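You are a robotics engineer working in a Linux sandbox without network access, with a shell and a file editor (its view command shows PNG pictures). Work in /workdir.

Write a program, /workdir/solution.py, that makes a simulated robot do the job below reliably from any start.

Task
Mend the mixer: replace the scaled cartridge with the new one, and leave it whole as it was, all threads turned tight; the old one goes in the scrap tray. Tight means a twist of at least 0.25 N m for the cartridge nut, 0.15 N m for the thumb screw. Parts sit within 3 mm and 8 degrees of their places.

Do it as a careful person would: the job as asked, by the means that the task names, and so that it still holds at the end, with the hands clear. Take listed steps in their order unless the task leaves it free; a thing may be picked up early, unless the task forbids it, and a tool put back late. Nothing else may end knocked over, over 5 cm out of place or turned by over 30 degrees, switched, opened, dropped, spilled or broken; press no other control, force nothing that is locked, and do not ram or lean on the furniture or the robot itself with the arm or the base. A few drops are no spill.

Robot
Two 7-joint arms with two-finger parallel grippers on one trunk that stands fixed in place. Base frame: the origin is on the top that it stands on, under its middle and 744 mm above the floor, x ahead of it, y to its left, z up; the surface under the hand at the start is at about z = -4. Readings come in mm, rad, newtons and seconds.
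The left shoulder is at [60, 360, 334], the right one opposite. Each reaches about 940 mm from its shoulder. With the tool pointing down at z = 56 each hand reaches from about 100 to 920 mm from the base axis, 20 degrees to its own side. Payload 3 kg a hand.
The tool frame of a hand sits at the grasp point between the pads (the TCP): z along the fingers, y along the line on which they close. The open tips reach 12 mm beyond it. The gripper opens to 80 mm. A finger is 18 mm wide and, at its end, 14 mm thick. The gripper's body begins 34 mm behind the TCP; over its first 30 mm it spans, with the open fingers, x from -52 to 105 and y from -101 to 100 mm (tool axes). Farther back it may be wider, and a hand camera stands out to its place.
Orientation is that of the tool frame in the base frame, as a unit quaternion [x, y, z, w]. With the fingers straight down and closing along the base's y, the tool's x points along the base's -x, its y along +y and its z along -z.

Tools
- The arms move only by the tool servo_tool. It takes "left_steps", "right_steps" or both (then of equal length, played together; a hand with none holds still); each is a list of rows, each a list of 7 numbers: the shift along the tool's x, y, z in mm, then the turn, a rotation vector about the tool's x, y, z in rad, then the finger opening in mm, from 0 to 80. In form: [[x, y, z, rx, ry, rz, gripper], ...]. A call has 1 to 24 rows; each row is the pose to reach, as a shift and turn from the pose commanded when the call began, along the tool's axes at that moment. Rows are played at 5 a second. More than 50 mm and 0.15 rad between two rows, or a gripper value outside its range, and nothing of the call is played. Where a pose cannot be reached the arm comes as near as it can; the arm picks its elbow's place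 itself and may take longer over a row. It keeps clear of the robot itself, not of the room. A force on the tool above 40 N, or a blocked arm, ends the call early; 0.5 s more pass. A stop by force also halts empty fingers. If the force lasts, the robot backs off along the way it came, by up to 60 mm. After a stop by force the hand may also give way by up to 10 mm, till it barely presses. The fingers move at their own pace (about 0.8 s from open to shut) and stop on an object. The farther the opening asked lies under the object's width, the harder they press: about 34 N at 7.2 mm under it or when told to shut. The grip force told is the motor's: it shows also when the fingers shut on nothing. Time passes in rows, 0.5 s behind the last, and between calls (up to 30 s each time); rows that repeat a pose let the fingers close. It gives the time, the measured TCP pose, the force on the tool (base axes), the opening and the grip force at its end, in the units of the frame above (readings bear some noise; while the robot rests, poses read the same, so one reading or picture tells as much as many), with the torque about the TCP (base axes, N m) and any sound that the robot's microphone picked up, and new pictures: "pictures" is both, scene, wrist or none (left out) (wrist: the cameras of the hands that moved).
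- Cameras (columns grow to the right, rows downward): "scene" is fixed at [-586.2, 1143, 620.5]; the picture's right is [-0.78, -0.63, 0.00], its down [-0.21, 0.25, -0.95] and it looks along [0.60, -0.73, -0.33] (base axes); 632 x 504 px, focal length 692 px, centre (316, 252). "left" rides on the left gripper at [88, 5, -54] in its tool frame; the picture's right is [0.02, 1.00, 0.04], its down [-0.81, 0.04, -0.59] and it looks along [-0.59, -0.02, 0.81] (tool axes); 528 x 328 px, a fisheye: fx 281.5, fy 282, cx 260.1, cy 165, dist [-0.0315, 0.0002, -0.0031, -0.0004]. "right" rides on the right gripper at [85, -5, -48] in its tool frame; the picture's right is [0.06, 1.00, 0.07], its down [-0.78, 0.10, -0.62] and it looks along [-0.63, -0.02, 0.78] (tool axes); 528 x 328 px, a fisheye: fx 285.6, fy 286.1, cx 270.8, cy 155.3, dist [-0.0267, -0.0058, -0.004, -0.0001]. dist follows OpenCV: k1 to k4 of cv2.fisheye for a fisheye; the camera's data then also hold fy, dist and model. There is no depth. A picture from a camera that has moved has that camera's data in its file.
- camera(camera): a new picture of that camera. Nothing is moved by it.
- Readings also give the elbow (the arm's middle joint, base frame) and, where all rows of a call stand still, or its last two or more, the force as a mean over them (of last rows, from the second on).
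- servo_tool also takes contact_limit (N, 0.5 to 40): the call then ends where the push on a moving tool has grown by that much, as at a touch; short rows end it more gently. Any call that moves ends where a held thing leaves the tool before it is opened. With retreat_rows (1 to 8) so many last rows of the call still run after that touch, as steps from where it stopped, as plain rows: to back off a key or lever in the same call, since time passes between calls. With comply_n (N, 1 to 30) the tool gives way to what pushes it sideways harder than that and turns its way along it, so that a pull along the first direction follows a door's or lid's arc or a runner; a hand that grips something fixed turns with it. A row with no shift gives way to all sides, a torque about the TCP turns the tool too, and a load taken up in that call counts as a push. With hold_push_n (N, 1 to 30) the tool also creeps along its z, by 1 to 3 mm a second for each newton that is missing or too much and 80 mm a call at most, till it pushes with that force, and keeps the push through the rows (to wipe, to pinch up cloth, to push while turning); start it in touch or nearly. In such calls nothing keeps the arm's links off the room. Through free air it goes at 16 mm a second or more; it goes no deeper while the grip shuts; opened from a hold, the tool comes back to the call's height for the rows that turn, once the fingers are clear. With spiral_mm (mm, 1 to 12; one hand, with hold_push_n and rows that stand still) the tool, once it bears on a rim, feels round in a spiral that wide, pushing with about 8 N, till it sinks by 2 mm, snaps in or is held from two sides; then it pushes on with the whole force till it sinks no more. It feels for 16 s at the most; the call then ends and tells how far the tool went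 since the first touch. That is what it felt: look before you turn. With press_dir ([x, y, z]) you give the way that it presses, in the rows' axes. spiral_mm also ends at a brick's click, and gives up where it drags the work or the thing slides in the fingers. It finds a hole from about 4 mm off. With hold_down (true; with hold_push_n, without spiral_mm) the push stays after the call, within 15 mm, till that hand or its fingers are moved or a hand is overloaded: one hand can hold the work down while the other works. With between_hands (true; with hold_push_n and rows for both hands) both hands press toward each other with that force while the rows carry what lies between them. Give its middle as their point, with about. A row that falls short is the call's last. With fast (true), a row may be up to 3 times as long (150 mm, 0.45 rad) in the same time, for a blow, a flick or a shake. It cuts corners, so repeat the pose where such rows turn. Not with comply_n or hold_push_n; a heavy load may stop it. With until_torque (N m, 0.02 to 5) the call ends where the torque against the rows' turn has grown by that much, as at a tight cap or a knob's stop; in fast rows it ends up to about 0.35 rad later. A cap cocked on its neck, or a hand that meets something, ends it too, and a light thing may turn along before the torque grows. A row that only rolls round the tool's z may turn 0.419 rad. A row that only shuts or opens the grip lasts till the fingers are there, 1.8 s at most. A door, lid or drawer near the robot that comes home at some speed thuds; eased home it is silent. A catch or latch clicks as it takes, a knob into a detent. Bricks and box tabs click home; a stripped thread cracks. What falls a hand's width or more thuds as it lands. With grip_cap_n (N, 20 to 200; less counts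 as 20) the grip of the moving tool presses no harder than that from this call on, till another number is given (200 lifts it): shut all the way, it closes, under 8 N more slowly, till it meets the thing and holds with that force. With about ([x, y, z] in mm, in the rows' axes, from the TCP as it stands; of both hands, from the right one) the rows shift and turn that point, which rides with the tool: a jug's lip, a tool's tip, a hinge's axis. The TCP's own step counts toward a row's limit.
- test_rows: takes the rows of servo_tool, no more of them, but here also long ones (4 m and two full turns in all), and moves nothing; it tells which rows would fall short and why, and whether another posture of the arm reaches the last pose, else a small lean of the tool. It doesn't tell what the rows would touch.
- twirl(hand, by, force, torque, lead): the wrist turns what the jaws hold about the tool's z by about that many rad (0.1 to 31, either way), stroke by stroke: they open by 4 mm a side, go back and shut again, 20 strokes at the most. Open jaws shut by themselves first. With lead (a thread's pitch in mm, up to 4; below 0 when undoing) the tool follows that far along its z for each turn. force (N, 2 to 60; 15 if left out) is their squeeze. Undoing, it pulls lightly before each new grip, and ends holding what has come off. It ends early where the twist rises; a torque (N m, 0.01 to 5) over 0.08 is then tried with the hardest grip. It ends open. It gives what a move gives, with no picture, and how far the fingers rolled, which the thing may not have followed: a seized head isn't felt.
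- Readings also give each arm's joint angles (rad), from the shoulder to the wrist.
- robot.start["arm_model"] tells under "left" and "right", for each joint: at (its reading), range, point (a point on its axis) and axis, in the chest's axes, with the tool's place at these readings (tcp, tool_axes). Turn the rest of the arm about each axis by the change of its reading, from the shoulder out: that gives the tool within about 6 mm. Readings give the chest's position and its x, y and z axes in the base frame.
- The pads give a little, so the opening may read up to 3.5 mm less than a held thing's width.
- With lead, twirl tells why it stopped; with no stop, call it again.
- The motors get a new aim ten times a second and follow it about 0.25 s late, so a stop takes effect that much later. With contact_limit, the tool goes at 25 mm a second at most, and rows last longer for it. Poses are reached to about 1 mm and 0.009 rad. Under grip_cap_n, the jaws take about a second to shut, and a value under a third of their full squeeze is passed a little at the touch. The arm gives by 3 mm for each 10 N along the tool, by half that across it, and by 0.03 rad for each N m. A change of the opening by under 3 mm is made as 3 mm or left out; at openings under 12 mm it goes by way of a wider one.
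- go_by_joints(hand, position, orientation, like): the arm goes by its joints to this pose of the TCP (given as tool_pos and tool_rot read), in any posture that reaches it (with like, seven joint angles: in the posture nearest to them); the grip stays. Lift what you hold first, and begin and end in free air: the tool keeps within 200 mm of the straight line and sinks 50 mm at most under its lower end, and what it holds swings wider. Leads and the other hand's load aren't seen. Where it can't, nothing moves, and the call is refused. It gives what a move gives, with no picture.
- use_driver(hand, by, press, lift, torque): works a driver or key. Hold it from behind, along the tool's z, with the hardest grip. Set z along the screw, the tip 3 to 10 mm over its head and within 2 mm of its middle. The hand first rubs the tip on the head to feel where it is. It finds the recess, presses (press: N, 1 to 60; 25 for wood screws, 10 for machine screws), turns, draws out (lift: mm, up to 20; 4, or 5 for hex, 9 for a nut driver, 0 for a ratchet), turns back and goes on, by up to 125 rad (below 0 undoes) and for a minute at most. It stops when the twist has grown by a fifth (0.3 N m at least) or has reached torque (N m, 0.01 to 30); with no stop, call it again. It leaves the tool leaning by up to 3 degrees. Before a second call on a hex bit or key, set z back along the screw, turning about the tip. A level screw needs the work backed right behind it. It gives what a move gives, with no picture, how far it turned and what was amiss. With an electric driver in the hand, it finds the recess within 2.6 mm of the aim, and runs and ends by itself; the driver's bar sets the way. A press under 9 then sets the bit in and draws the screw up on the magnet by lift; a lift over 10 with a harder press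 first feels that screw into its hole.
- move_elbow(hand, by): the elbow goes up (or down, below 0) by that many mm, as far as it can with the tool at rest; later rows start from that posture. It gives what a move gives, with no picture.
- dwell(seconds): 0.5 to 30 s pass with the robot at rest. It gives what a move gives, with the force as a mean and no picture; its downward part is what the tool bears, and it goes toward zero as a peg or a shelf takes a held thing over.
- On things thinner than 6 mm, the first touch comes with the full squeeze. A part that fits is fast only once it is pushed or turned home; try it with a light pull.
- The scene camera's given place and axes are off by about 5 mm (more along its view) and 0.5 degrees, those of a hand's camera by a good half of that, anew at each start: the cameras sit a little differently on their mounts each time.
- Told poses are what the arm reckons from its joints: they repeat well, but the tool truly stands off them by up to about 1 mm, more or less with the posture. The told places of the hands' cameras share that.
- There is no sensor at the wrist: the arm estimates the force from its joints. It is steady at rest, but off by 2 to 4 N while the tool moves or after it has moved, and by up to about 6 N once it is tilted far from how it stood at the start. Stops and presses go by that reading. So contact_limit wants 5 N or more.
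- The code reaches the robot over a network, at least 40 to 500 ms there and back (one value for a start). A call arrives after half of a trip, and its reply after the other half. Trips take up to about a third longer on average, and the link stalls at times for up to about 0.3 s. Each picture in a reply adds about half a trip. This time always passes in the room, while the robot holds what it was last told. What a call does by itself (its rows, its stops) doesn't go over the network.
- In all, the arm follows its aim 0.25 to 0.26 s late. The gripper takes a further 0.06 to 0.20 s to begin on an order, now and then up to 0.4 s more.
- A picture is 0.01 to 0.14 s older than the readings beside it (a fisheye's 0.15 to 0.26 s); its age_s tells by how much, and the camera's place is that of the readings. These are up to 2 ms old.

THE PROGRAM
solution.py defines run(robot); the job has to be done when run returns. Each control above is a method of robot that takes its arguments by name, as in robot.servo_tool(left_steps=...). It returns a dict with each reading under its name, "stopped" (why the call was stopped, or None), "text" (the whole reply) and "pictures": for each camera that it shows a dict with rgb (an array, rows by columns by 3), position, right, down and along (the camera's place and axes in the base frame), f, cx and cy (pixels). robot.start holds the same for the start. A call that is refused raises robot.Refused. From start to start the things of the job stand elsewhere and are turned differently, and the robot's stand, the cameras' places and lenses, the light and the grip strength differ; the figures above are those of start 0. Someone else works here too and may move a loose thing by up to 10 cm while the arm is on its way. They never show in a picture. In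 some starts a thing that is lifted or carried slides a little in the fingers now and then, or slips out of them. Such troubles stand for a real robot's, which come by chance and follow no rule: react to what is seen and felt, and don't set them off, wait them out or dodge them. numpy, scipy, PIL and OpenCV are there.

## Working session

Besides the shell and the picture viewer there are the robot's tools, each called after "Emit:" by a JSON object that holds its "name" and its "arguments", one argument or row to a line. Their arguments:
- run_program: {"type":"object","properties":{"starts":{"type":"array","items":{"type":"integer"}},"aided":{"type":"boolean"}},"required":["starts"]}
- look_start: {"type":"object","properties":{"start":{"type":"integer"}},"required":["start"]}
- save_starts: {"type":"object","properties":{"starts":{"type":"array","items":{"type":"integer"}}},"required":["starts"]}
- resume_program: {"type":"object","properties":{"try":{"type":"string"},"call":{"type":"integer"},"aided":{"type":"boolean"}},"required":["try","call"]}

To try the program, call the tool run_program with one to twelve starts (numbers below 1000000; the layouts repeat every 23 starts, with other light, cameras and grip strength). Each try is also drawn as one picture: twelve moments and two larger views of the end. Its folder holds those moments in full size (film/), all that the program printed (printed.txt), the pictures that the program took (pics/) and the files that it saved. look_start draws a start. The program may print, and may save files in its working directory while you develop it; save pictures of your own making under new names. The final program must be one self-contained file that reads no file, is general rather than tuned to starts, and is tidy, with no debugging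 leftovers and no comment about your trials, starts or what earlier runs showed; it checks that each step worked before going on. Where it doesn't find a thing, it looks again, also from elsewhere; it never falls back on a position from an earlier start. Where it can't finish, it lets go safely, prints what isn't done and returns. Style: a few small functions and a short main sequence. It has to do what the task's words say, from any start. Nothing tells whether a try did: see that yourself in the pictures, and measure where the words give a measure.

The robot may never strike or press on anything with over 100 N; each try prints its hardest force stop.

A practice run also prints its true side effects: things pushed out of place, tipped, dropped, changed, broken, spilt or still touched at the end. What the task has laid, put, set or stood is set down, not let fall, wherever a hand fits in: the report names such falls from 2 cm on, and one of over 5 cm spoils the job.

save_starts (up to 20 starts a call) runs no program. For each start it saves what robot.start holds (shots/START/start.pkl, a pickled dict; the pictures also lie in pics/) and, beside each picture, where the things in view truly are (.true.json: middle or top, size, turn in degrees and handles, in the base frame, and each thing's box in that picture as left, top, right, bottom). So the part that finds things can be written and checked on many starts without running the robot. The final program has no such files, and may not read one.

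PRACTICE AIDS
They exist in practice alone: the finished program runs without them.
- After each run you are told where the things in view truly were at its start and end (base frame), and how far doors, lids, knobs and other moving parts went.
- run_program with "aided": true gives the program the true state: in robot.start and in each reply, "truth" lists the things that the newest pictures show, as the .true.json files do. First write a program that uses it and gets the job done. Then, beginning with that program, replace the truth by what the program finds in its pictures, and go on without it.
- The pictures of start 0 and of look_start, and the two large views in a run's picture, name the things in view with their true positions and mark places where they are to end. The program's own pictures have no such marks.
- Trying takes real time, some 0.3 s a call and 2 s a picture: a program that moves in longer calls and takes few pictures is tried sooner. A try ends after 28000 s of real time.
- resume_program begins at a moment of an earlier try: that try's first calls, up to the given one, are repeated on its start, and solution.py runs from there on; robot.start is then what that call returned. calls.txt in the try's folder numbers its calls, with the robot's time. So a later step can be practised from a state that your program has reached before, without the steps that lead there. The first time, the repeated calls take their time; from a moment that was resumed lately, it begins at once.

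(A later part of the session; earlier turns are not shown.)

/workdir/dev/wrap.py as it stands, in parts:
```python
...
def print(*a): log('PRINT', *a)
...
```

View /workdir/runs/115_start552/film.png

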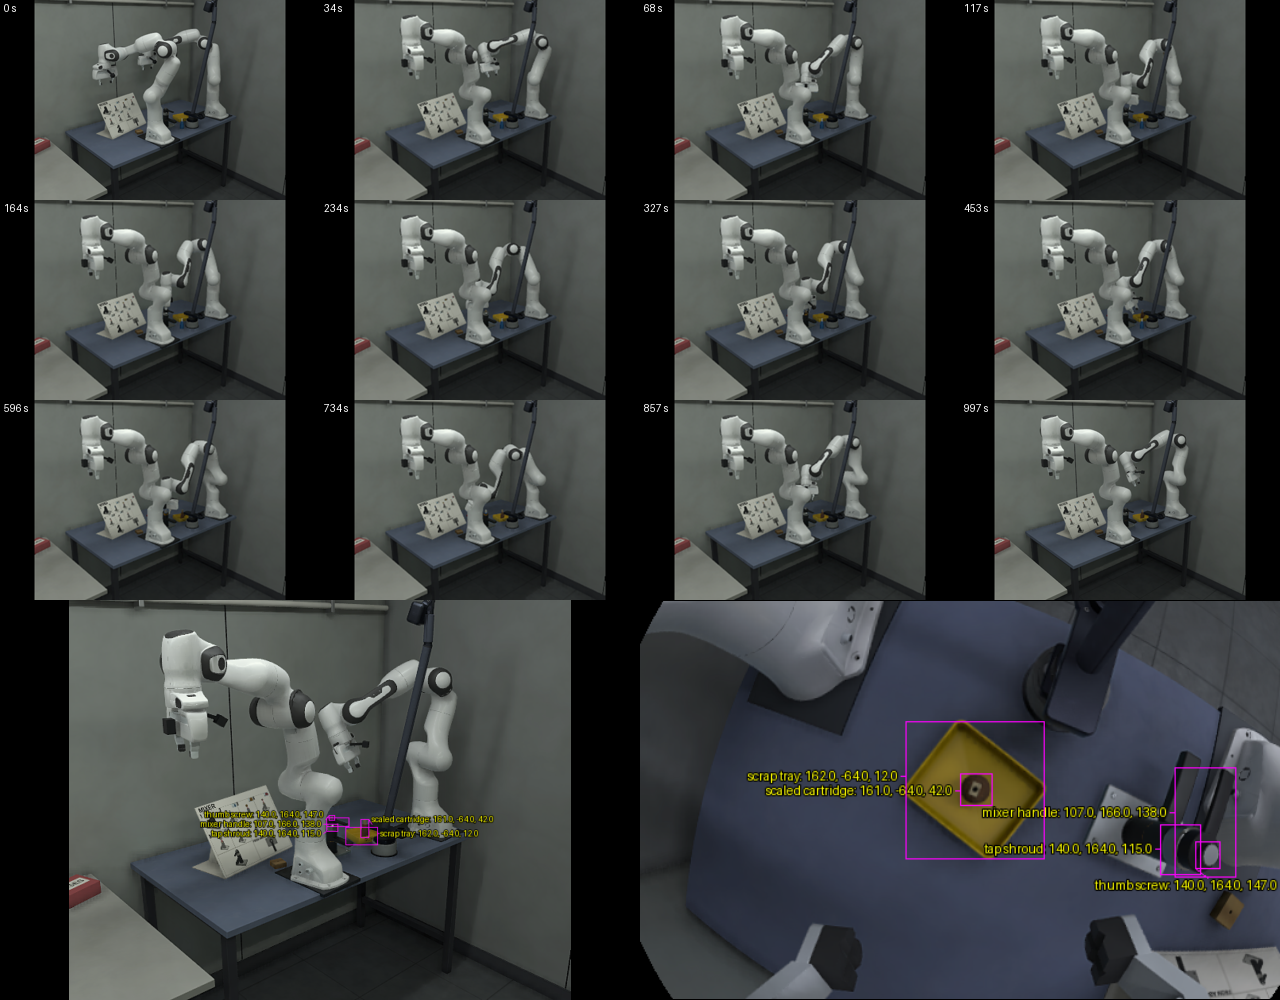

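View /workdir/runs/115_start557/film.png

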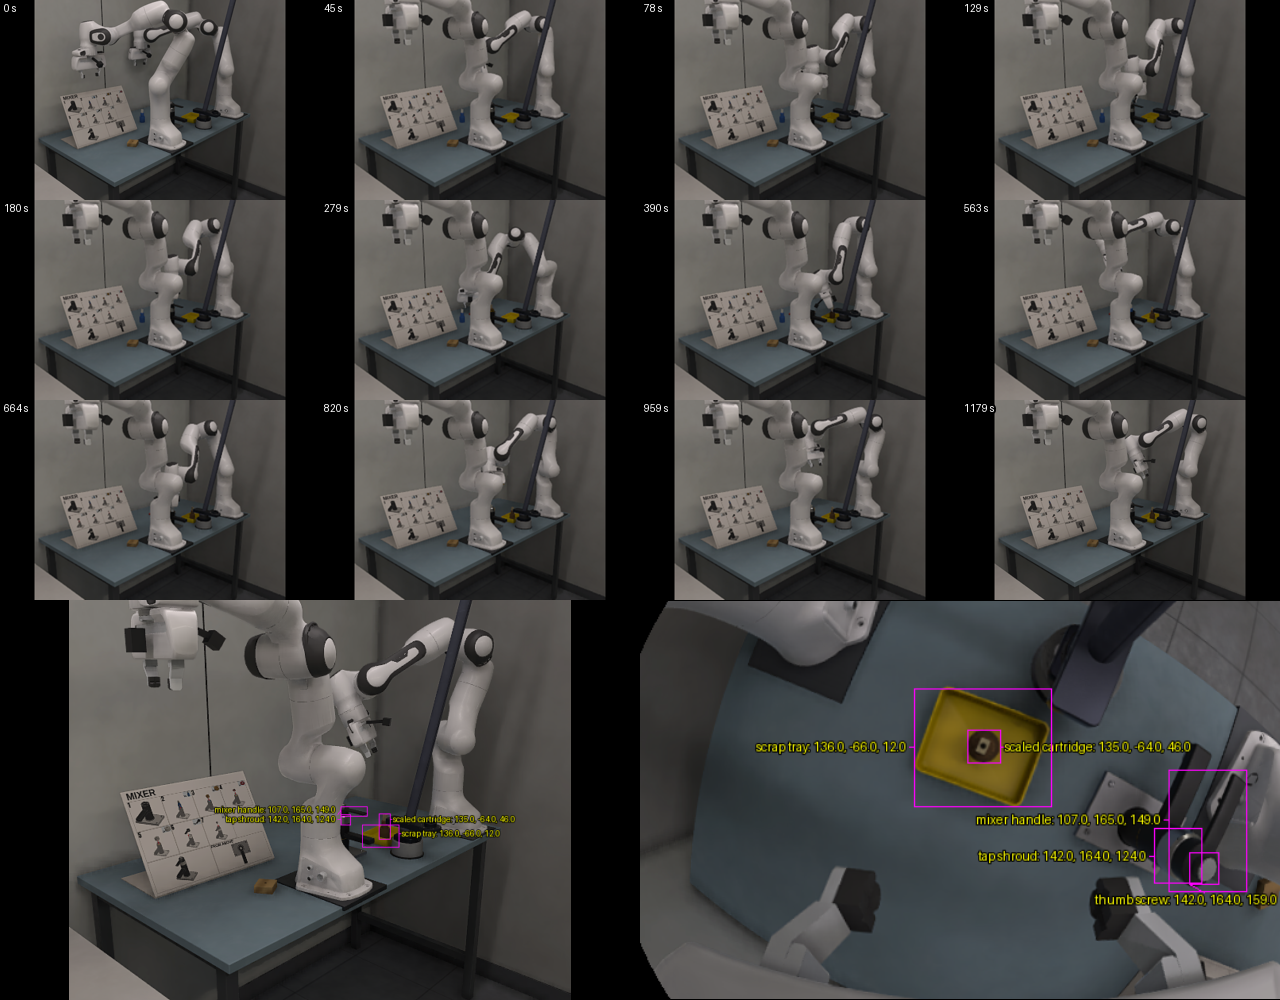

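```bash
cd /workdir; ls runs/115_start550 runs/115_start550/film; head -5 runs/115_start550/calls.txt; for s in 550 554; do echo == $s; grep -n -i "force\|stop" runs/115_start$s/calls.txt | grep -v -i "contact_limit\|until_torque" | cut -c1-260 | head; done; cat dev/sum2.sh dev/sum3.sh; cat dev/wrap.py
```

```text
runs/115_start550:
calls.txt
film
film.png
pics
printed.txt
solution.py

runs/115_start550/film:
00_0s.png
01_35s.png
02_80s.png
03_117s.png
04_188s.png
05_264s.png
06_410s.png
07_567s.png
08_701s.png
09_820s.png
10_1011s.png
11_1129s.png
1 1.4 s go_by_joints
2 3.9 s go_by_joints
3 6.3 s go_by_joints
4 9.2 s go_by_joints
5 9.7 s camera
== 550
== 554
for d in /workdir/runs/$1_*; do echo "== $(basename $d) last: $(grep STEP $d/log.txt | tail -1 | cut -c8-44) | $(tail -1 $d/log.txt | cut -c1-30)"; grep -hE "leant|TROUBLE|CRASH|Error|TRUE FELL|Not done|INJECT |recover " $d/log.txt | grep -v "PRINT [a-z]" | sed 's/  */ /g; s/TROUBLE in //; s/the held thing left the tool/SLIP/; s/ call [0-9]*//; s/TRUE FELL/ =/' | cut -c1-${W:-110} | awk '{k=$0; sub(/^ *[0-9]+/,"",k); if(k ~ /^ recover/){ if(p) printf " <%s>", substr(k,10); p=0; next} if(!(k in s)){s[k]=1; printf "%s%s", (n++?"\n":""), $0; p=1} else p=0} END{if(n) print ""}' | head -${N:-12}; done
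for d in /workdir/runs/$1_*; do s=${d##*start}; echo "$s L$((s%23)) elbow $(grep ELBOW $d/log.txt | tr -d '[],' | awk '{if($4<m)m=$4}END{print m}') unwind $(grep -c unwind $d/log.txt) raise $(grep -c RAISE $d/log.txt) twist $(grep -h twist $d/log.txt | awk '$3>0.14{printf "%s ",$3}') feel $(grep -h 'feel ->' $d/log.txt | awk '{printf "%.1f ",$4}')"; done


# ---------------- development wrapper ----------------
import pickle, traceback, base64, zlib
LOG = open('log.txt', 'w'); ST = dict(depth=0, clock=0, n=0, truth={}, tests=0, tag='', calls=0, k=0, texts=[])
RESUME = None; INJECT = None; VERBOSE = False; LAST = 99
def log(*a): _print('%5.0f' % ST['clock'], ' ' * ST['depth'], *a, file=LOG, flush=True)
_print = print
def print(*a): log('PRINT', *a)
def fmt(v):
    if isinstance(v, Part): return v.name
    if isinstance(v, dict): return '{}'
    if isinstance(v, (float, np.floating)): return '%.2f' % v
    if isinstance(v, np.ndarray) and v.ndim == 1 and len(v) < 8: return '[' + ' '.join('%.1f' % x if abs(x) > 7 else '%.2f' % x for x in v) + ']'
    if isinstance(v, (list, tuple, np.ndarray)): return '(' + ', '.join(fmt(x) for x in v) + ')' if len(v) < 6 and not (len(v) > 1 and isinstance(v[0], list)) else '<%d>' % len(v)
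    return str(v)[:60]
class Spy:
    def __init__(s, r): s.r, s.start, s.Refused = r, r.start, r.Refused
    def __getattr__(s, name):
        def call(**k):
            fake = INJECT(k) if INJECT and name == 'servo_tool' else None
            ST['calls'] += 1
            r = getattr(s.r, name)(**k)
            if fake:
                ST['calls'] += 1; r = dict(s.r.servo_tool(right_steps=[[0] * 7] * 2)); r['stopped'] = 'INJECTED: the held thing left the tool'
                ST['calls'] += 1; s.r.servo_tool(right_steps=[[0] * 7])
            ST['clock'] = r.get('clock', ST['clock'])
            if name == 'test_rows':
                ST['tests'] += 1; ST['last_test'] = r['text']
                if VERBOSE: log('test', len(k['right_steps']), fmt(ST['trial']), r['text'][:200].replace('right hand would fall short:', ''))
                return r
            extra = [l[:150] for l in r['text'].split('\n') if not l.startswith(('left', 'right', 'chest', 'clock', 'head ', 'stops so', 'hardest', 'stopped', 'picture')) and l.strip()]
            if r['stopped'] and 'asked' not in r['stopped']: log('STOP', r['stopped'][:120])
            if extra and name != 'camera': log('NOTE', extra)
            if 'right_elbow' in r and (r['right_elbow'][1] < ST.get('ey', -400) - 5 or (abs(r['right_joint angles'][2]) > ST.get('q3', 1.2) + 0.1)):
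                ST['ey'] = min(r['right_elbow'][1], ST.get('ey', -400)); ST['q3'] = max(ST.get('q3', 1.2), abs(r['right_joint angles'][2])); log('ELBOW', r['right_elbow'], r['right_joint angles'])
            if name == 'move_elbow': log('RAISE', ST.get('el'), '->', r['right_elbow'], r['right_joint angles'][:3])
            ST['el'] = r.get('right_elbow')
            if 'right_wrist_torque' in r: ST['tz'] = (ST.get('tz', (0, 0))[1], r['right_wrist_torque'][2])
            if name == 'camera' and 'hand' in ST:
                pic = dict(r['pictures']['right']); pic['truth'] = r.get('truth'); ST['n'] += 1
                ST['truth'] = {t['name']: t for t in pic['truth'] or []}; ST.setdefault('all', {}).update(ST['truth'])
                pic.update(tool_p=ST['hand'].pos, tool_R=ST['hand'].axes, mount_error=ST['job'].bench.mount_error.copy())
                pickle.dump(pic, open('p%03d_%s.pkl' % (ST['n'], ST['tag']), 'wb'))
            return r
        return call
def true(part, key='truth'):
    return next((t for n, t in ST.get(key, {}).items() if part.name in n), None)
def tell(job, part, what):
    if not ST['aided']: return
    tag, ST['tag'] = ST['tag'], what; job.hand.robot.camera(camera='right'); t = true(part); h = job.hand; ST['tag'] = tag
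    if t: log('TRUE', what, part.name, t['centre'], 'yaw', t['yaw'], 'tilt', t['tilt'], t['foot_top_z'], 'rel', fmt(h.axes.T @ (t['centre'] - h.pos)), fmt(h.pose), 'p%d' % ST['n'])
def dump(job, name):
    d = {k: v for k, v in job.bench.__dict__.items() if k not in ('hand', 'shifts', 'turned')}
    d['places'] = {p.name: v for p, v in d['places'].items()}
    if 'pictures' in d: d['pictures'] = [{k: v for k, v in p.items() if k != 'log'} for p in d['pictures']]; d.pop('floor')
    j = {k: ({p.name for p in v} if isinstance(v, set) else v) for k, v in job.__dict__.items() if k not in ('hand', 'bench', 'turned')}
    pickle.dump(dict(bench=d, job=j, travel=job.hand.travel, calls=ST['calls'], k=ST['k'], n=ST['n']), open(name, 'wb'))
def restore(job, s):
    b = job.bench; b.__dict__.update(s['bench']); job.hand.travel = s['travel']
    P = {p.name: p for p in (SCREW, HANDLE, SHROUD, RING, NUT, OLD, NEW)}
    job.__dict__.update({k: ({P[n] for n in v} if isinstance(v, set) else v) for k, v in s['job'].items()})
    b.places = {P[n]: v for n, v in b.places.items()}
    for p in b.pictures: p['log'] = np.log(cv2.GaussianBlur(np.float32(p["rgb"]), (0, 0), 0.8) + 8)
    b.floor = Map(b.pictures[0], HUB, -4.0, 500, 4)
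def spy(owner, name, after=None, quiet=False, before=None):
    f = owner.get(name) if isinstance(owner, dict) else getattr(owner, name, None)
    if f is None: return
    def g(*a, **k):
        args = ', '.join(fmt(x) for x in a if not isinstance(x, (Hand, Bench, Job)))
        if before: before(*a)
        if not quiet: log(name, args)
        ST['depth'] += 1; n = ST['tests']
        try: out = f(*a, **k)
        except Trouble as e:
            if not getattr(e, 'told', 0): log('TROUBLE in', name, str(e)[:80], fmt(ST['hand'].pose), 'open', ST['hand'].read('opening'), 'call', ST['calls'], ST.get('last_test', '')[28:130] if 'no way' in str(e) else ''); e.told = 1
            raise
        finally: ST['depth'] -= 1
        if out is not None and (name != 'approach' or ST['tests'] - n > 1): log(name if quiet else ' ', '->', fmt(out), 'tests %d' % (ST['tests'] - n) if name == 'approach' else 'p%d' % ST['n'] if 'match' in name else '')
        if after: after(out, *a)
        return out
    g.__name__ = name
    if isinstance(owner, dict): owner[name] = g
    else: setattr(owner, name, g)
def after_find(out, bench, part, *a):
    t = true(SCREW if part is HANDLE else part)
    if t: log('  TRUE', t['centre'], 'yaw', (true(part) or t)['yaw'], 'tilt', t['tilt'], 'err', fmt(out[0] - t['centre'][:2]) if out else None)
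def before_search(bench, part, *a): ST['all'] = {}; ST['tag'] = 'search'; dump(ST['job'], 'search%03d_%s.st' % (ST['n'], part.name.replace(' ', '-')))
def after_search(out, bench, part, *a):
    ST['tag'] = 'again'; log('  FELL found', fmt(bench.places[part]))
    for p in [part] + [SCREW] * (part is HANDLE):
        t = true(p, 'all')
        log('  TRUE FELL', p.name, *([t['centre'], 'yaw', t['yaw'], 'tilt', t['tilt'], t['foot_top_z']] if t else ['unseen']))
def after_measure(out, job, *a):
    b = job.bench; log('MEASURED', fmt(b.axis), 'table %.1f scale %.3f lever %.1f' % (b.table, b.scale, np.degrees(b.lever) - 270), 'mount', fmt(b.mount_error), 'tray', fmt(b.tray))
def after_release(out, job, *a):
    if ST.get('step') == 'tighten': log('twist %.2f yaw %.2f z %.1f grip %.0f' % (ST['tz'][0] - ST['tz'][1], job.hand.pose[3], job.hand.pos[2], ST.get('ff', 0)))
def after_shut(out, job, *a): ST['ff'] = job.hand.read('finger_force')
_attempt = Job.attempt
def attempt(job, step, part):
    ST['k'] += 1
    if RESUME and ST['k'] < RESUME['k'] or ST['k'] > LAST: return True
    if RESUME and ST['k'] == RESUME['k']: restore(job, RESUME)
    ST.update(step=step.__name__, part=part, tag=part.name.split()[0 if 'cartridge' == part.name.split()[-1] else -1])
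    dump(job, 'step%02d.st' % ST['k']); log('STEP', ST['k'], step.__name__, part.name, 'call', ST['calls'])
    ok = _attempt(job, step, part); tell(job, part, 'done')
    return ok
Job.attempt = attempt
spy(Job, 'measure', after_measure, quiet=True); spy(Job, 'fetch', quiet=True); spy(Job, 'feel', quiet=True); spy(Job, 'touch', quiet=True)
spy(Hand, 'unwind')
for n in ('recover', 'stand_up', 'tip_over', 'relocate'): spy(Job, n)
for n in ('unscrew', 'take_off', 'scrap', 'refit', 'tighten', 'straddle'): spy(Job, n, quiet=True)
spy(Job, 'grip', lambda out, job, *a: tell(job, ST['part'], 'held'), quiet=True)
spy(Job, 'set_down', lambda out, job, part, *a: ST['step'] != 'take_off' and tell(job, part, 'set'), quiet=True)
spy(Job, 'release', after_release, quiet=True); spy(Job, 'shut_on', after_shut, quiet=True)
spy(Bench, 'find', after_find); spy(Bench, 'find_tray', quiet=True); spy(Bench, 'search', after_search, before=before_search); spy(Hand, 'lower', quiet=True); spy(Hand, 'approach', quiet=True)
spy(Bench, 'find_lying', quiet=True)
for n in ('bar_angle',): spy(globals(), n, quiet=True)
_init, _run, _reach, _park = Job.__init__, run, Hand.reachable, park_left_arm
def init(self, robot): _init(self, robot); ST['hand'], ST['job'] = self.hand, self
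def reach(self, poses): ST['trial'] = poses[-1]; return _reach(self, poses)
Job.__init__, Hand.reachable = init, reach
def park_left_arm(robot):
    if not RESUME: _park(robot)
def run(robot):
    ST['aided'] = 'truth' in robot.start or bool(RESUME)
    if RESUME: ST['calls'] = RESUME['calls']
    try: _run(Spy(robot)); log('END')
    except Exception as e: log('CRASH', traceback.format_exc())
    _print('\n' * 1500)
spy(Job, 'lay_in_the_open'); spy(Job, 'stand_in_the_open'); spy(Job, 'shut_on', lambda out, job, *a: ST['step'] in ('refit', 'scrap') and log('gripped', fmt(job.hand.pose), job.hand.held), quiet=True)
```

```bash
cd /workdir; ls runs/115_start550/pics | head -80; ls runs/115_start548/pics | head -60; grep -l "fingers did not find" runs/*/log.txt | tail -20 | while read f; do grep -B4 "TROUBLE in shut_on" $f | grep -q "STOP" && { echo "== $f"; grep -B4 "TROUBLE in shut_on" $f | cut -c1-170 | head -8; }; done | head -60
```

```text
000_left.json
000_left.png
000_right.json
000_right.png
000_scene.json
000_scene.png
006_right.json
006_right.png
017_right.json
017_right.png
026_right.json
026_right.png
036_right.json
036_right.png
041_right.json
041_right.png
065_right.json
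065_right.png
072_right.json
072_right.png
097_right.json
097_right.png
288_right.json
288_right.png
321_right.json
321_right.png
330_right.json
330_right.png
334_right.json
334_right.png
366_right.json
366_right.png
452_right.json
452_right.png
470_right.json
470_right.png
474_right.json
474_right.png
478_right.json
478_right.png
484_right.json
484_right.png
491_right.json
491_right.png
499_right.json
499_right.png
503_right.json
503_right.png
515_right.json
515_right.png
541_right.json
541_right.png
569_right.json
569_right.png
594_right.json
594_right.png
677_right.json
677_right.png
000_left.json
000_left.png
000_right.json
000_right.png
000_scene.json
000_scene.png
006_right.json
006_right.png
017_right.json
017_right.png
025_right.json
025_right.png
034_right.json
034_right.png
039_right.json
039_right.png
063_right.json
063_right.png
088_right.json
088_right.png
272_right.json
272_right.png
309_right.json
309_right.png
316_right.json
316_right.png
348_right.json
348_right.png
435_right.json
435_right.png
461_right.json
461_right.png
487_right.json
487_right.png
510_right.json
510_right.png
601_right.json
601_right.png
== runs/064_start238/log.txt
  465    NOTE ['the right forearm leant on something, up to 19 N']
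  466     unwind 
  467      STOP stopped in row 1 (right hand): the arm was blocked; the commanded pose is now the measured one
  467      NOTE ['the right forearm leant on something, up to 17 N']
  483    TROUBLE in shut_on the fingers did not find the part [429.8 -161.5 28.2 2.00 0.97] open 5.6 call 359 
== runs/064_start271/log.txt
  747  recover scaled cartridge
  765    lower -> 0.75 
  766   feel -> 0.75 
  780    STOP stopped in row 2 (right hand): the force on the tool passed its limit at 40 N (the readings are from after the stop); th
  782    TROUBLE in shut_on the fingers did not find the part [441.7 -142.0 20.5 2.20 0.97] open 5.4 call 471 
== runs/078_start313/log.txt
  250    STOP stopped in row 1 (right hand): the force on the tool passed its limit at 80 N (the readings are from after the stop); th
  250    TROUBLE in feel stopped in row 1 (right hand): the force on the tool passed its limit at 80 N (t [134.8 108.4 128.4 2.00 0.00] open 21.8 call 170 
  250  PRINT recover shroud: stopped in row 1 (right hand): the force on the tool passed its limit at 80 N (the readings are from after the stop); the commanded pose is n
  252      unwind 
  264     TROUBLE in shut_on the fingers did not find the part [135.4 109.2 116.1 2.00 0.00] open 33.9 call 177 
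  264  PRINT take_off shroud: the fingers did not find the part
  264  recover shroud
  273     TROUBLE in shut_on the fingers did not find the part [135.4 109.2 116.1 2.00 0.00] open 33.9 call 183 
```

```bash
cd /workdir; ls; ls *.md *.txt dev/*.md dev/*.txt 2>/dev/null; ls shots | head -30; cat shots/0/pics/*right*.true.json | head -c 2500
```

```text
dev
pics
runs
shots
solution.py
start0
0
1
10
11
12
13
14
15
16
17
18
19
2
20
21
22
3
4
5
6
7
8
9
{"time_s": 0.0, "things": [{"name": "new cartridge", "centre": [28.0, 95.0, 38.0], "size": [34.0, 34.0, 84.0], "yaw": 131.0, "tilt": 0, "foot_top_z": [-4.0, 80.0]}, {"name": "mixer handle", "centre": [108.0, 166.0, 138.0], "size": [41.0, 105.0, 19.0], "yaw": -93.0, "tilt": 0, "foot_top_z": [128.0, 148.0]}, {"name": "tap shroud", "centre": [140.0, 164.0, 115.0], "size": [46.0, 46.0, 23.0], "yaw": -93.0, "tilt": 0, "foot_top_z": [103.0, 126.0]}, {"name": "thumb screw", "centre": [140.0, 164.0, 147.0], "size": [21.0, 21.0, 25.0], "yaw": -93.0, "tilt": 0, "foot_top_z": [134.0, 159.0]}, {"name": "scrap", "top": [162.0, -64.0, 0.0], "size": [130.0, 108.0], "yaw": -108.0}, {"name": "leaflet", "centre": [363.0, 435.0, 120.0], "size": [392.0, 180.0, 248.0], "yaw": -81.0, "tilt": 0, "foot_top_z": [-4.0, 244.0], "box": [382, -103, 570, 77]}]}
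```

```bash
cd /workdir; python - <<'E'
import cv2,numpy as np,glob
tiles=[]
for s in (548,549,550,551,553,554,557,559):
    bestv=None
    for f in sorted(glob.glob(f'runs/115_start{s}/pics/*_right.png')):
        im=cv2.imread(f).astype(float)
        m=(np.log(im[...,0]+8)-np.log(im[...,2]+8)>0.85)
        if bestv is None or m.sum()>bestv[0]:
            ys,xs=np.nonzero(m)
            if len(xs): bestv=(m.sum(),f,int(np.median(xs)),int(np.median(ys)))
    n,f,x,y=bestv; print(bestv)
    im=cv2.copyMakeBorder(cv2.imread(f),50,50,50,50,0)[y+10:y+90,x+10:x+90]
    tiles.append(cv2.resize(np.uint8(np.clip(im*1.7,0,255)),(320,320),interpolation=cv2.INTER_CUBIC))
cv2.imwrite('/tmp/cart.png',np.vstack([np.hstack(tiles[:4]),np.hstack(tiles[4:])]))
E
ls pics; ls runs/112_start546 | head -60
```

```text
(np.int64(718), 'runs/115_start548/pics/316_right.png', 266, 153)
(np.int64(1235), 'runs/115_start549/pics/383_right.png', 243, 148)
(np.int64(424), 'runs/115_start550/pics/097_right.png', 299, 155)
(np.int64(555), 'runs/115_start551/pics/063_right.png', 339, 158)
(np.int64(910), 'runs/115_start553/pics/445_right.png', 248, 135)
(np.int64(1268), 'runs/115_start554/pics/343_right.png', 233, 123)
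(np.int64(1127), 'runs/115_start557/pics/350_right.png', 285, 119)
(np.int64(1164), 'runs/115_start559/pics/1941_right.png', 274, 143)
calls.txt
film
film.png
log.txt
p001_screw.pkl
p002_screw.pkl
p003_screw.pkl
p004_screw.pkl
p005_screw.pkl
p006_screw.pkl
p007_scaled.pkl
p008_scaled.pkl
p009_new.pkl
p010_new.pkl
p011_nut.pkl
p012_ring.pkl
p013_shroud.pkl
p014_handle.pkl
p015_handle.pkl
p016_scaled.pkl
pics
printed.txt
solution.py
step01.st
step02.st
step03.st
step04.st
step05.st
step06.st
step07.st
step08.st
step09.st
step10.st
step11.st
step12.st
step13.st
step14.st
step15.st
step16.st
```

View /tmp/cart.png

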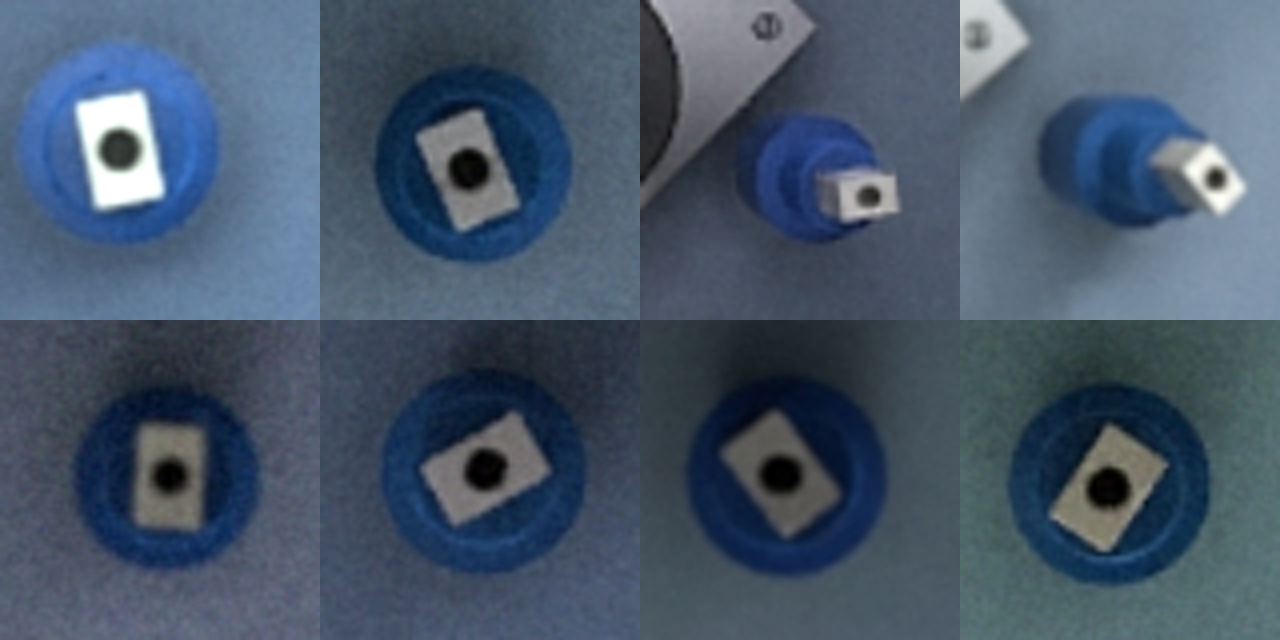

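```bash
cd /workdir; for s in 550 554; do echo == $s; grep camera runs/115_start$s/calls.txt | awk '{printf "%s@%s ",$1,$2}'; echo; ls runs/115_start$s/pics/*right.png | sed 's/.*\///; s/_right.png//' | tr '\n' ' '; echo; done
```

```text
== 550
5@9.7 14@23.5 21@32.7 29@43.6 33@48.9 51@84.3 56@90.6 76@128.2 245@442.4 276@498.2 284@509.5 288@514.8 318@572.5 400@732.7 417@763.7 421@768.2 425@773.1 430@779.8 437@789.6 445@801.2 449@807.1 460@824.7 485@872.6 512@926.0 536@968.9 616@1128.2 
000 006 017 026 036 041 065 072 097 288 321 330 334 366 452 470 474 478 484 491 499 503 515 541 569 594 677 
== 554
5@9.5 14@22.4 21@31.2 29@41.3 33@46.3 51@78.9 69@109.5 225@390.6 259@447.2 267@458.1 298@504.6 328@563.7 403@705.3 419@732.1 424@739.4 429@746.5 433@752.1 440@761.1 448@771.6 452@777.0 464@794.9 468@801.1 493@847.9 520@899.6 542@939.4 621@1091.2 
000 006 017 026 036 041 064 087 265 302 310 343 375 454 471 476 481 485 493 501 505 517 522 548 576 599 680 
```

```bash
cd /workdir; sed -n 400,417p runs/115_start550/calls.txt; echo; sed -n 403,419p runs/115_start554/calls.txt
cat > solution.py <<'E'
def run(robot):
    print("\n".join(l[:200] for l in robot.start["text"].split("\n") if not l.startswith(("left","chest"))))
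E
```

```text
400 732.7 s camera
401 733.4 s test_rows
402 735.2 s servo_tool
403 735.7 s test_rows
404 738.4 s servo_tool
405 740.0 s servo_tool
406 741.8 s servo_tool
407 744.5 s servo_tool
408 747.4 s servo_tool
409 750.1 s servo_tool
410 751.8 s servo_tool
411 752.2 s test_rows
412 755.2 s servo_tool
413 756.8 s servo_tool
414 758.5 s servo_tool
415 761.3 s servo_tool
416 763.2 s servo_tool
417 763.7 s camera

403 705.3 s camera
404 706.0 s test_rows
405 707.6 s servo_tool
406 708.0 s test_rows
407 710.3 s servo_tool
408 711.8 s servo_tool
409 714.9 s servo_tool
410 717.6 s servo_tool
411 720.2 s servo_tool
412 721.9 s servo_tool
413 722.3 s test_rows
414 725.0 s servo_tool
415 726.5 s servo_tool
416 727.8 s servo_tool
417 729.8 s servo_tool
418 731.7 s servo_tool
419 732.1 s camera
```

Emit:
{"name": "resume_program", "arguments": {
  "try": "115_start550",
  "call": 408,
  "aided": true
}}

```text
start 550: the program ran to its end; ended at 748 s after 0 calls; force stops 0; side effects: none; picture: runs/116_start550/film.png
truly, at the start (base frame, mm): new cartridge middle [194.0, 188.0, 34.0], turned 58.0 degrees; mixer handle middle [100.0, 149.0, 130.0], turned -86.0 degrees; tap shroud middle [131.0, 151.0, 108.0], turned -86.0 degrees; leaflet middle [320.0, 477.0, 127.0], turned -89.0 degrees
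truly, at the end (base frame, mm): new cartridge middle [131.0, 151.0, 94.0], turned 94.0 degrees; limiter ring middle [459.0, -39.0, -2.0], turned -86.0 degrees; mixer handle middle [297.0, 94.0, 3.0], turned -86.0 degrees; tap shroud middle [329.0, -4.0, 5.0], turned -86.0 degrees; scaled cartridge middle [174.0, -85.0, 38.0], turned -5.0 degrees; scrap top [174.0, -83.0, -2.0], turned -83.0 degrees; scrap tray middle [174.0, -83.0, 9.0], turned -83.0 degrees
clock: 747.4
right_tool_pos: [432.1, 11.6, 6.7]
right_tool_rot: [0.842, -0.54, -0.001, -0.001]
right_ft_force: [0.3, -2.6, 0.5]
right_wrist_torque: [0.15, 0.05, 0.19]
right_opening: 45.9
right_finger_force: 0.0
right_joint angles: [0.775, 0.578, 0.009, 2.251, -0.01, 0.311, -1.21]
right_elbow: [232.0, -190.0, 554.0]
right joints allow a turn about the tool's z of: [4.014, -3.142]
```

Emit:
{"name": "resume_program", "arguments": {
  "try": "115_start550",
  "call": 416,
  "aided": true
}}

```text
start 550: the program ran to its end; ended at 763 s after 0 calls; force stops 0; side effects: none; picture: runs/117_start550/film.png
truly, at the start (base frame, mm): new cartridge middle [194.0, 188.0, 34.0], turned 58.0 degrees; mixer handle middle [100.0, 149.0, 130.0], turned -86.0 degrees; tap shroud middle [131.0, 151.0, 108.0], turned -86.0 degrees; leaflet middle [320.0, 477.0, 127.0], turned -89.0 degrees
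truly, at the end (base frame, mm): new cartridge middle [131.0, 151.0, 94.0], turned 94.0 degrees; limiter ring middle [459.0, -39.0, -2.0], turned -86.0 degrees; mixer handle middle [297.0, 94.0, 3.0], turned -86.0 degrees; tap shroud middle [329.0, -4.0, 5.0], turned -86.0 degrees; scaled cartridge middle [174.0, -85.0, 38.0], turned -5.0 degrees; scrap tray middle [174.0, -83.0, 9.0], turned -83.0 degrees
clock: 763.2
right_tool_pos: [382.9, 6.5, 59.8]
right_tool_rot: [0.968, 0.026, 0.249, -0.007]
right_ft_force: [-1.3, -0.6, 0.8]
right_mean force: [-1.28, -0.48, 0.64]
right_wrist_torque: [-0.09, -0.11, -0.11]
right_opening: 79.9
right_finger_force: 0.0
right_joint angles: [0.808, 0.375, 0.01, 2.398, -1.6, 0.342, -0.841]
right_elbow: [192.1, -220.1, 597.9]
right joints allow a turn about the tool's z of: [2.793, -2.793]
```

```bash
cd /workdir; grep -h -B2 -A2 "passed its limit" runs/1[01]?_*/log.txt runs/09[5-9]_*/log.txt | cut -c1-150 | head -70
```

```text
  438    bar_angle -> 0.60 
  440       unwind 
  466    STOP stopped in row 11 (right hand): the force on the tool passed its limit at 40 N (the readings are from after the stop); t
  466   lower -> 0.42 
  475    lower -> 0.35 
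--
  567      -> ([360.8 -66.6], {}) 
  567    bar_angle -> 3.00 
  582      STOP stopped in row 1 (right hand): the force on the tool passed its limit at 40 N (the readings are from after the stop); th
  599   lower -> 0.79 
  609    lower -> 0.44 
--
  800      -> ([359.6 -124.4], {}) 
  800    bar_angle -> 0.09 
  832    STOP stopped in row 15 (right hand): the force on the tool passed its limit at 40 N (the readings are from after the stop); t
  832   lower -> 0.99 
  843    lower -> 0.64 
--
  920  PRINT refit shroud: the held thing left the tool
  920  recover shroud
  930     STOP stopped in row 20 (right hand): the force on the tool passed its limit at 40 N (the readings are from after the stop); t
  930    lower -> -4.55 
  931   feel -> -4.55 
--
  562     gripped [472.8 70.0 70.4 2.83 0.00] 8.0
  578   lower -> 0.57 
  589     STOP stopped in row 17 (right hand): the force on the tool passed its limit at 40 N (the readings are from after the stop); t
  589    lower -> 0.33 
  592    lower -> 0.23 
```

Emit:
{"name": "resume_program", "arguments": {
  "try": "115_start550",
  "call": 409
}}

```text
start 550: the program ran to its end; ended at 750 s after 0 calls; force stops 0; side effects: none; picture: runs/118_start550/film.png
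truly, at the start (base frame, mm): new cartridge middle [194.0, 188.0, 34.0], turned 58.0 degrees; mixer handle middle [100.0, 149.0, 130.0], turned -86.0 degrees; tap shroud middle [131.0, 151.0, 108.0], turned -86.0 degrees; leaflet middle [320.0, 477.0, 127.0], turned -89.0 degrees
truly, at the end (base frame, mm): new cartridge middle [131.0, 151.0, 94.0], turned 94.0 degrees; limiter ring middle [459.0, -39.0, -2.0], turned -86.0 degrees; mixer handle middle [297.0, 94.0, 3.0], turned -86.0 degrees; tap shroud middle [329.0, -4.0, 5.0], turned -86.0 degrees; scaled cartridge middle [174.0, -85.0, 38.0], turned -5.0 degrees; scrap top [174.0, -83.0, -2.0], turned -83.0 degrees; scrap tray middle [174.0, -83.0, 9.0], turned -83.0 degrees
clock: 750.1
right_tool_pos: [431.9, 12.0, 6.7]
right_tool_rot: [0.842, -0.539, -0.001, -0.001]
right_ft_force: [0.3, -2.8, 0.3]
right_mean force: [0.28, -2.59, 0.42]
right_wrist_torque: [0.17, 0.06, 0.19]
right_opening: 0.0
right_finger_force: 25.8
right_joint angles: [0.775, 0.578, 0.009, 2.253, -0.01, 0.311, -1.21]
right_elbow: [232.1, -190.1, 553.9]
right joints allow a turn about the tool's z of: [4.014, -3.142]
```

```bash
cd /workdir; sed -n 288,318p runs/115_start550/calls.txt | tr '\n' ';'
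```

```text
288 514.8 s camera;289 515.6 s test_rows;290 516.0 s test_rows;291 518.0 s servo_tool;292 518.5 s test_rows;293 519.0 s test_rows;294 521.3 s servo_tool;295 522.9 s servo_tool;296 524.9 s servo_tool;297 526.8 s servo_tool;298 529.0 s servo_tool;299 531.7 s servo_tool;300 533.5 s servo_tool;301 534.0 s test_rows;302 538.4 s servo_tool;303 544.2 s servo_tool;304 545.6 s servo_tool;305 548.8 s servo_tool;306 550.4 s servo_tool;307 550.8 s test_rows;308 553.4 s servo_tool;309 555.2 s servo_tool;310 559.7 s servo_tool;311 562.4 s servo_tool;312 563.6 s servo_tool;313 564.0 s test_rows;314 565.8 s servo_tool;315 567.2 s servo_tool;316 569.8 s servo_tool;317 572.0 s servo_tool;318 572.5 s camera;
```

Emit:
{"name": "resume_program", "arguments": {
  "try": "115_start550",
  "call": 303
}}

```text
start 550: the program ran to its end; ended at 544 s after 0 calls; force stops 0; side effects: mt new is still touched; picture: runs/119_start550/film.png
truly, at the start (base frame, mm): new cartridge middle [194.0, 188.0, 34.0], turned 58.0 degrees; mixer handle middle [100.0, 149.0, 130.0], turned -86.0 degrees; tap shroud middle [131.0, 151.0, 108.0], turned -86.0 degrees; leaflet middle [320.0, 477.0, 127.0], turned -89.0 degrees
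truly, at the end (base frame, mm): new cartridge middle [132.0, 152.0, 103.0], turned 94.0 degrees; limiter ring middle [432.0, 12.0, -2.0], turned -86.0 degrees; mixer handle middle [297.0, 94.0, 3.0], turned -86.0 degrees; tap shroud middle [329.0, -4.0, 5.0], turned -86.0 degrees; thumb screw middle [329.0, 97.0, 11.0], turned -114.0 degrees; scaled cartridge middle [174.0, -85.0, 38.0], turned -5.0 degrees; scrap tray middle [174.0, -83.0, 9.0], turned -83.0 degrees; screw rest middle [164.0, 462.0, 3.0], turned -43.0 degrees; leaflet middle [320.0, 477.0, 127.0], turned -89.0 degrees
clock: 544.2
right_tool_pos: [131.6, 151.5, 138.0]
right_tool_rot: [0.733, -0.681, -0.001, -0.003]
right_ft_force: [1.1, -5.4, 18.7]
right_wrist_torque: [-0.2, 0.31, 0.15]
right_opening: 8.2
right_finger_force: 42.1
right_joint angles: [0.93, 0.258, 0.487, 2.34, -0.223, 0.578, -0.054]
right_elbow: [119.0, -216.0, 621.0]
right joints allow a turn about the tool's z of: [2.269, -4.189]
```

Emit:
{"name": "resume_program", "arguments": {
  "try": "115_start550",
  "call": 311
}}

```text
start 550: the program ran to its end; ended at 563 s after 0 calls; force stops 0; side effects: mt new is still touched; picture: runs/120_start550/film.png
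truly, at the start (base frame, mm): new cartridge middle [194.0, 188.0, 34.0], turned 58.0 degrees; mixer handle middle [100.0, 149.0, 130.0], turned -86.0 degrees; tap shroud middle [131.0, 151.0, 108.0], turned -86.0 degrees; leaflet middle [320.0, 477.0, 127.0], turned -89.0 degrees
truly, at the end (base frame, mm): new cartridge middle [132.0, 152.0, 94.0], turned 94.0 degrees; limiter ring middle [432.0, 12.0, -2.0], turned -86.0 degrees; mixer handle middle [297.0, 94.0, 3.0], turned -86.0 degrees; thumb screw middle [329.0, 97.0, 11.0], turned -114.0 degrees; scaled cartridge middle [174.0, -85.0, 38.0], turned -5.0 degrees; scrap tray middle [174.0, -83.0, 9.0], turned -83.0 degrees; screw rest middle [164.0, 462.0, 3.0], turned -43.0 degrees; leaflet middle [320.0, 477.0, 127.0], turned -89.0 degrees
clock: 562.4
right_tool_pos: [131.3, 149.8, 146.1]
right_tool_rot: [0.842, -0.54, 0.0, 0.001]
right_ft_force: [-2.2, -1.1, 2.3]
right_wrist_torque: [-0.1, -0.44, -0.09]
right_opening: 0.0
right_finger_force: 32.2
right_joint angles: [0.873, 0.243, 0.546, 2.342, -0.218, 0.604, -0.415]
right_elbow: [120.0, -222.0, 624.0]
right joints allow a turn about the tool's z of: [2.618, -3.84]
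stopped in row 9 (right hand): the force on the tool changed by as much as was asked; the commanded pose now lies on the row's line, as far along as the tool got
```

Emit:
{"name": "resume_program", "arguments": {
  "try": "115_start550",
  "call": 310
}}

```text
start 550: the program ran to its end; ended at 560 s after 0 calls; force stops 0; side effects: mt new is still touched; picture: runs/121_start550/film.png
truly, at the start (base frame, mm): new cartridge middle [194.0, 188.0, 34.0], turned 58.0 degrees; mixer handle middle [100.0, 149.0, 130.0], turned -86.0 degrees; tap shroud middle [131.0, 151.0, 108.0], turned -86.0 degrees; leaflet middle [320.0, 477.0, 127.0], turned -89.0 degrees
truly, at the end (base frame, mm): new cartridge middle [131.0, 152.0, 94.0], turned 94.0 degrees; limiter ring middle [432.0, 12.0, -2.0], turned -86.0 degrees; mixer handle middle [297.0, 94.0, 3.0], turned -86.0 degrees; thumb screw middle [329.0, 97.0, 11.0], turned -114.0 degrees; scaled cartridge middle [174.0, -85.0, 38.0], turned -5.0 degrees; scrap tray middle [174.0, -83.0, 9.0], turned -83.0 degrees; screw rest middle [164.0, 462.0, 3.0], turned -43.0 degrees; leaflet middle [320.0, 477.0, 127.0], turned -89.0 degrees
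clock: 559.7
right_tool_pos: [130.8, 149.4, 146.2]
right_tool_rot: [0.841, -0.542, -0.002, 0.001]
right_ft_force: [-2.7, -0.5, 2.5]
right_wrist_torque: [-0.21, -0.32, 0.03]
right_opening: 0.0
right_finger_force: 32.2
right_joint angles: [0.873, 0.241, 0.546, 2.344, -0.213, 0.602, -0.414]
right_elbow: [120.0, -222.0, 624.0]
right joints allow a turn about the tool's z of: [2.618, -3.84]
stopped in row 17 (right hand): the force on the tool changed by as much as was asked; the commanded pose now lies on the row's line, as far along as the tool got
```

```bash
cd /workdir; cp dev/main.py solution.py; cmp solution.py runs/115_start559/solution.py && echo "identical to the file that ran"; python -c "import solution; print(solution.run)"; grep -c "Not done" runs/115_start5*/printed.txt | tr '\n' ' '
python - <<'E'
import cv2,numpy as np
t=[]
for s in (548,549,550,551,553,554,555,556,558,559):
    im=cv2.imread(f'runs/115_start{s}/film.png')[600:,640:]
    im=cv2.resize(im,(512,320)); cv2.putText(im,str(s),(40,25),0,0.8,(255,255,255),2); t.append(im)
t+=[np.zeros_like(t[0])]*2
cv2.imwrite('/tmp/ends.png',np.vstack([np.hstack(t[i:i+3]) for i in range(0,12,3)]))
E
```

```text
identical to the file that ran
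<function run at 0x7f98dfb4b060>
runs/115_start548/printed.txt:0 runs/115_start549/printed.txt:0 runs/115_start550/printed.txt:0 runs/115_start551/printed.txt:0 runs/115_start552/printed.txt:0 runs/115_start553/printed.txt:0 runs/115_start554/printed.txt:0 runs/115_start555/printed.txt:0 runs/115_start556/printed.txt:0 runs/115_start557/printed.txt:0 runs/115_start558/printed.txt:0 runs/115_start559/printed.txt:0 
```

View /tmp/ends.png

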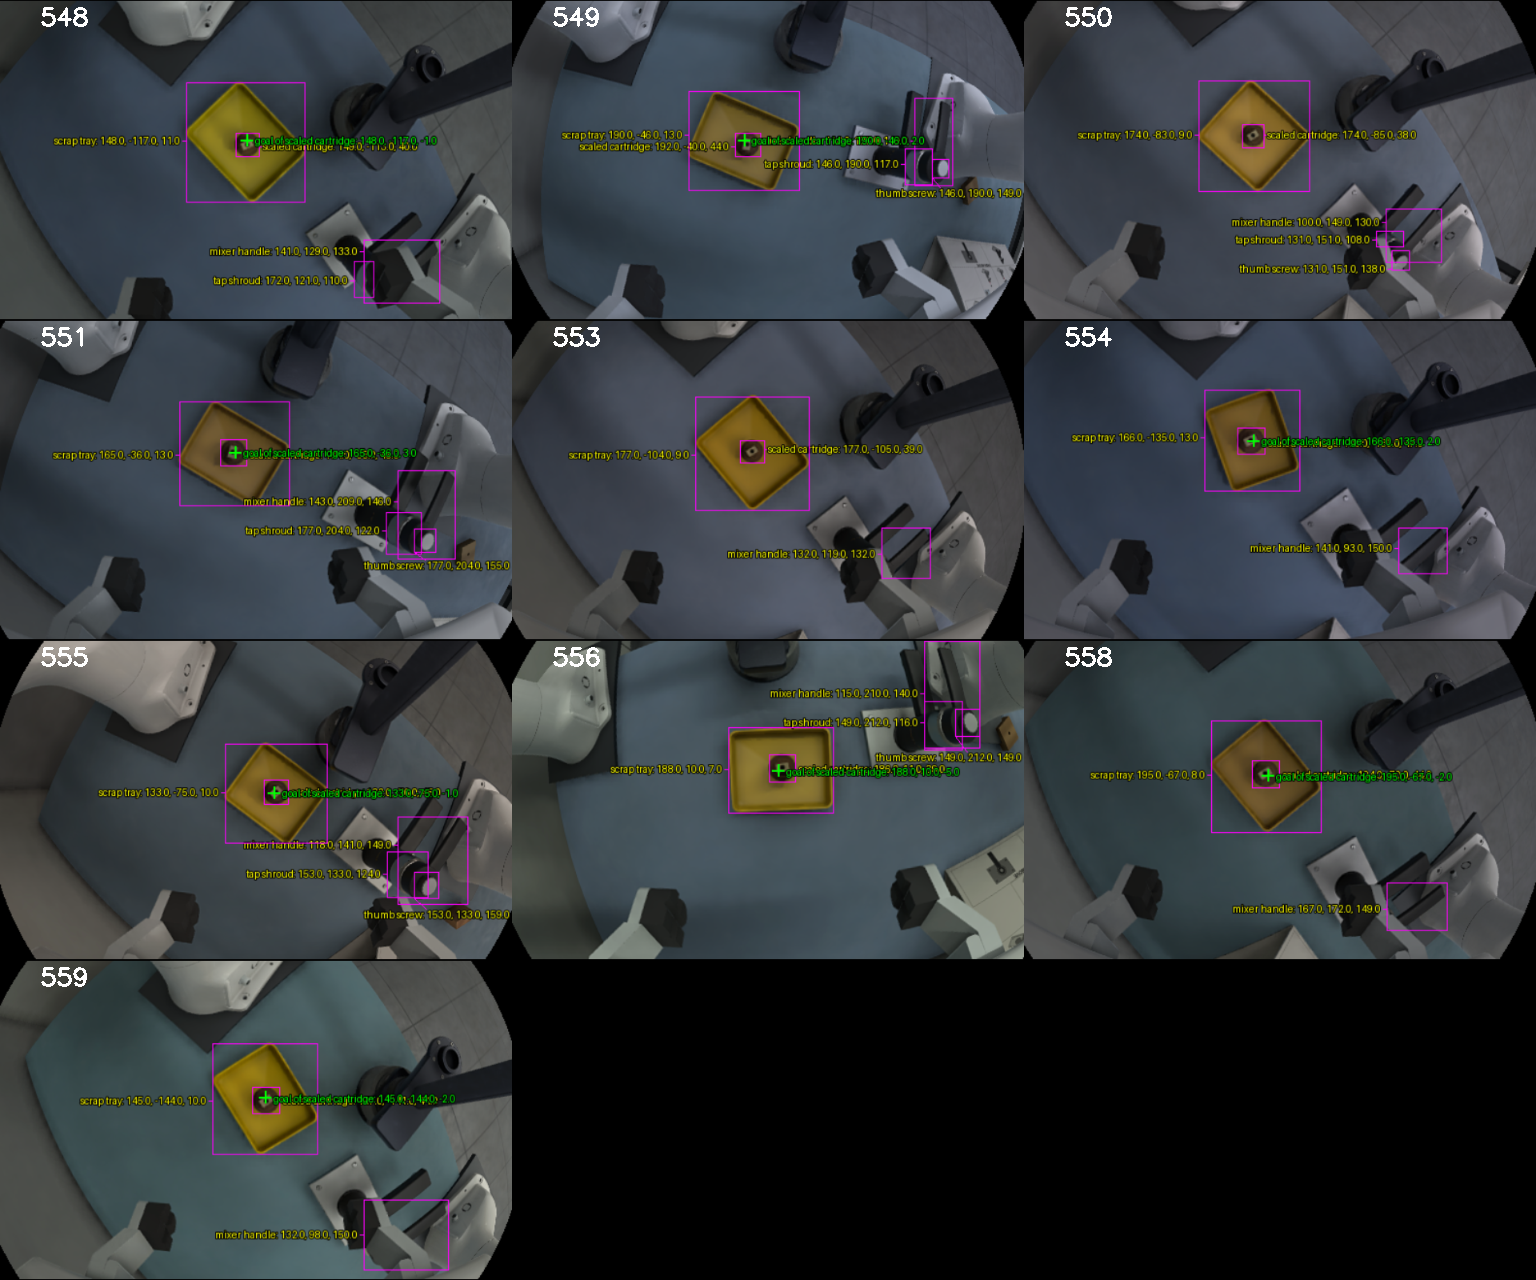

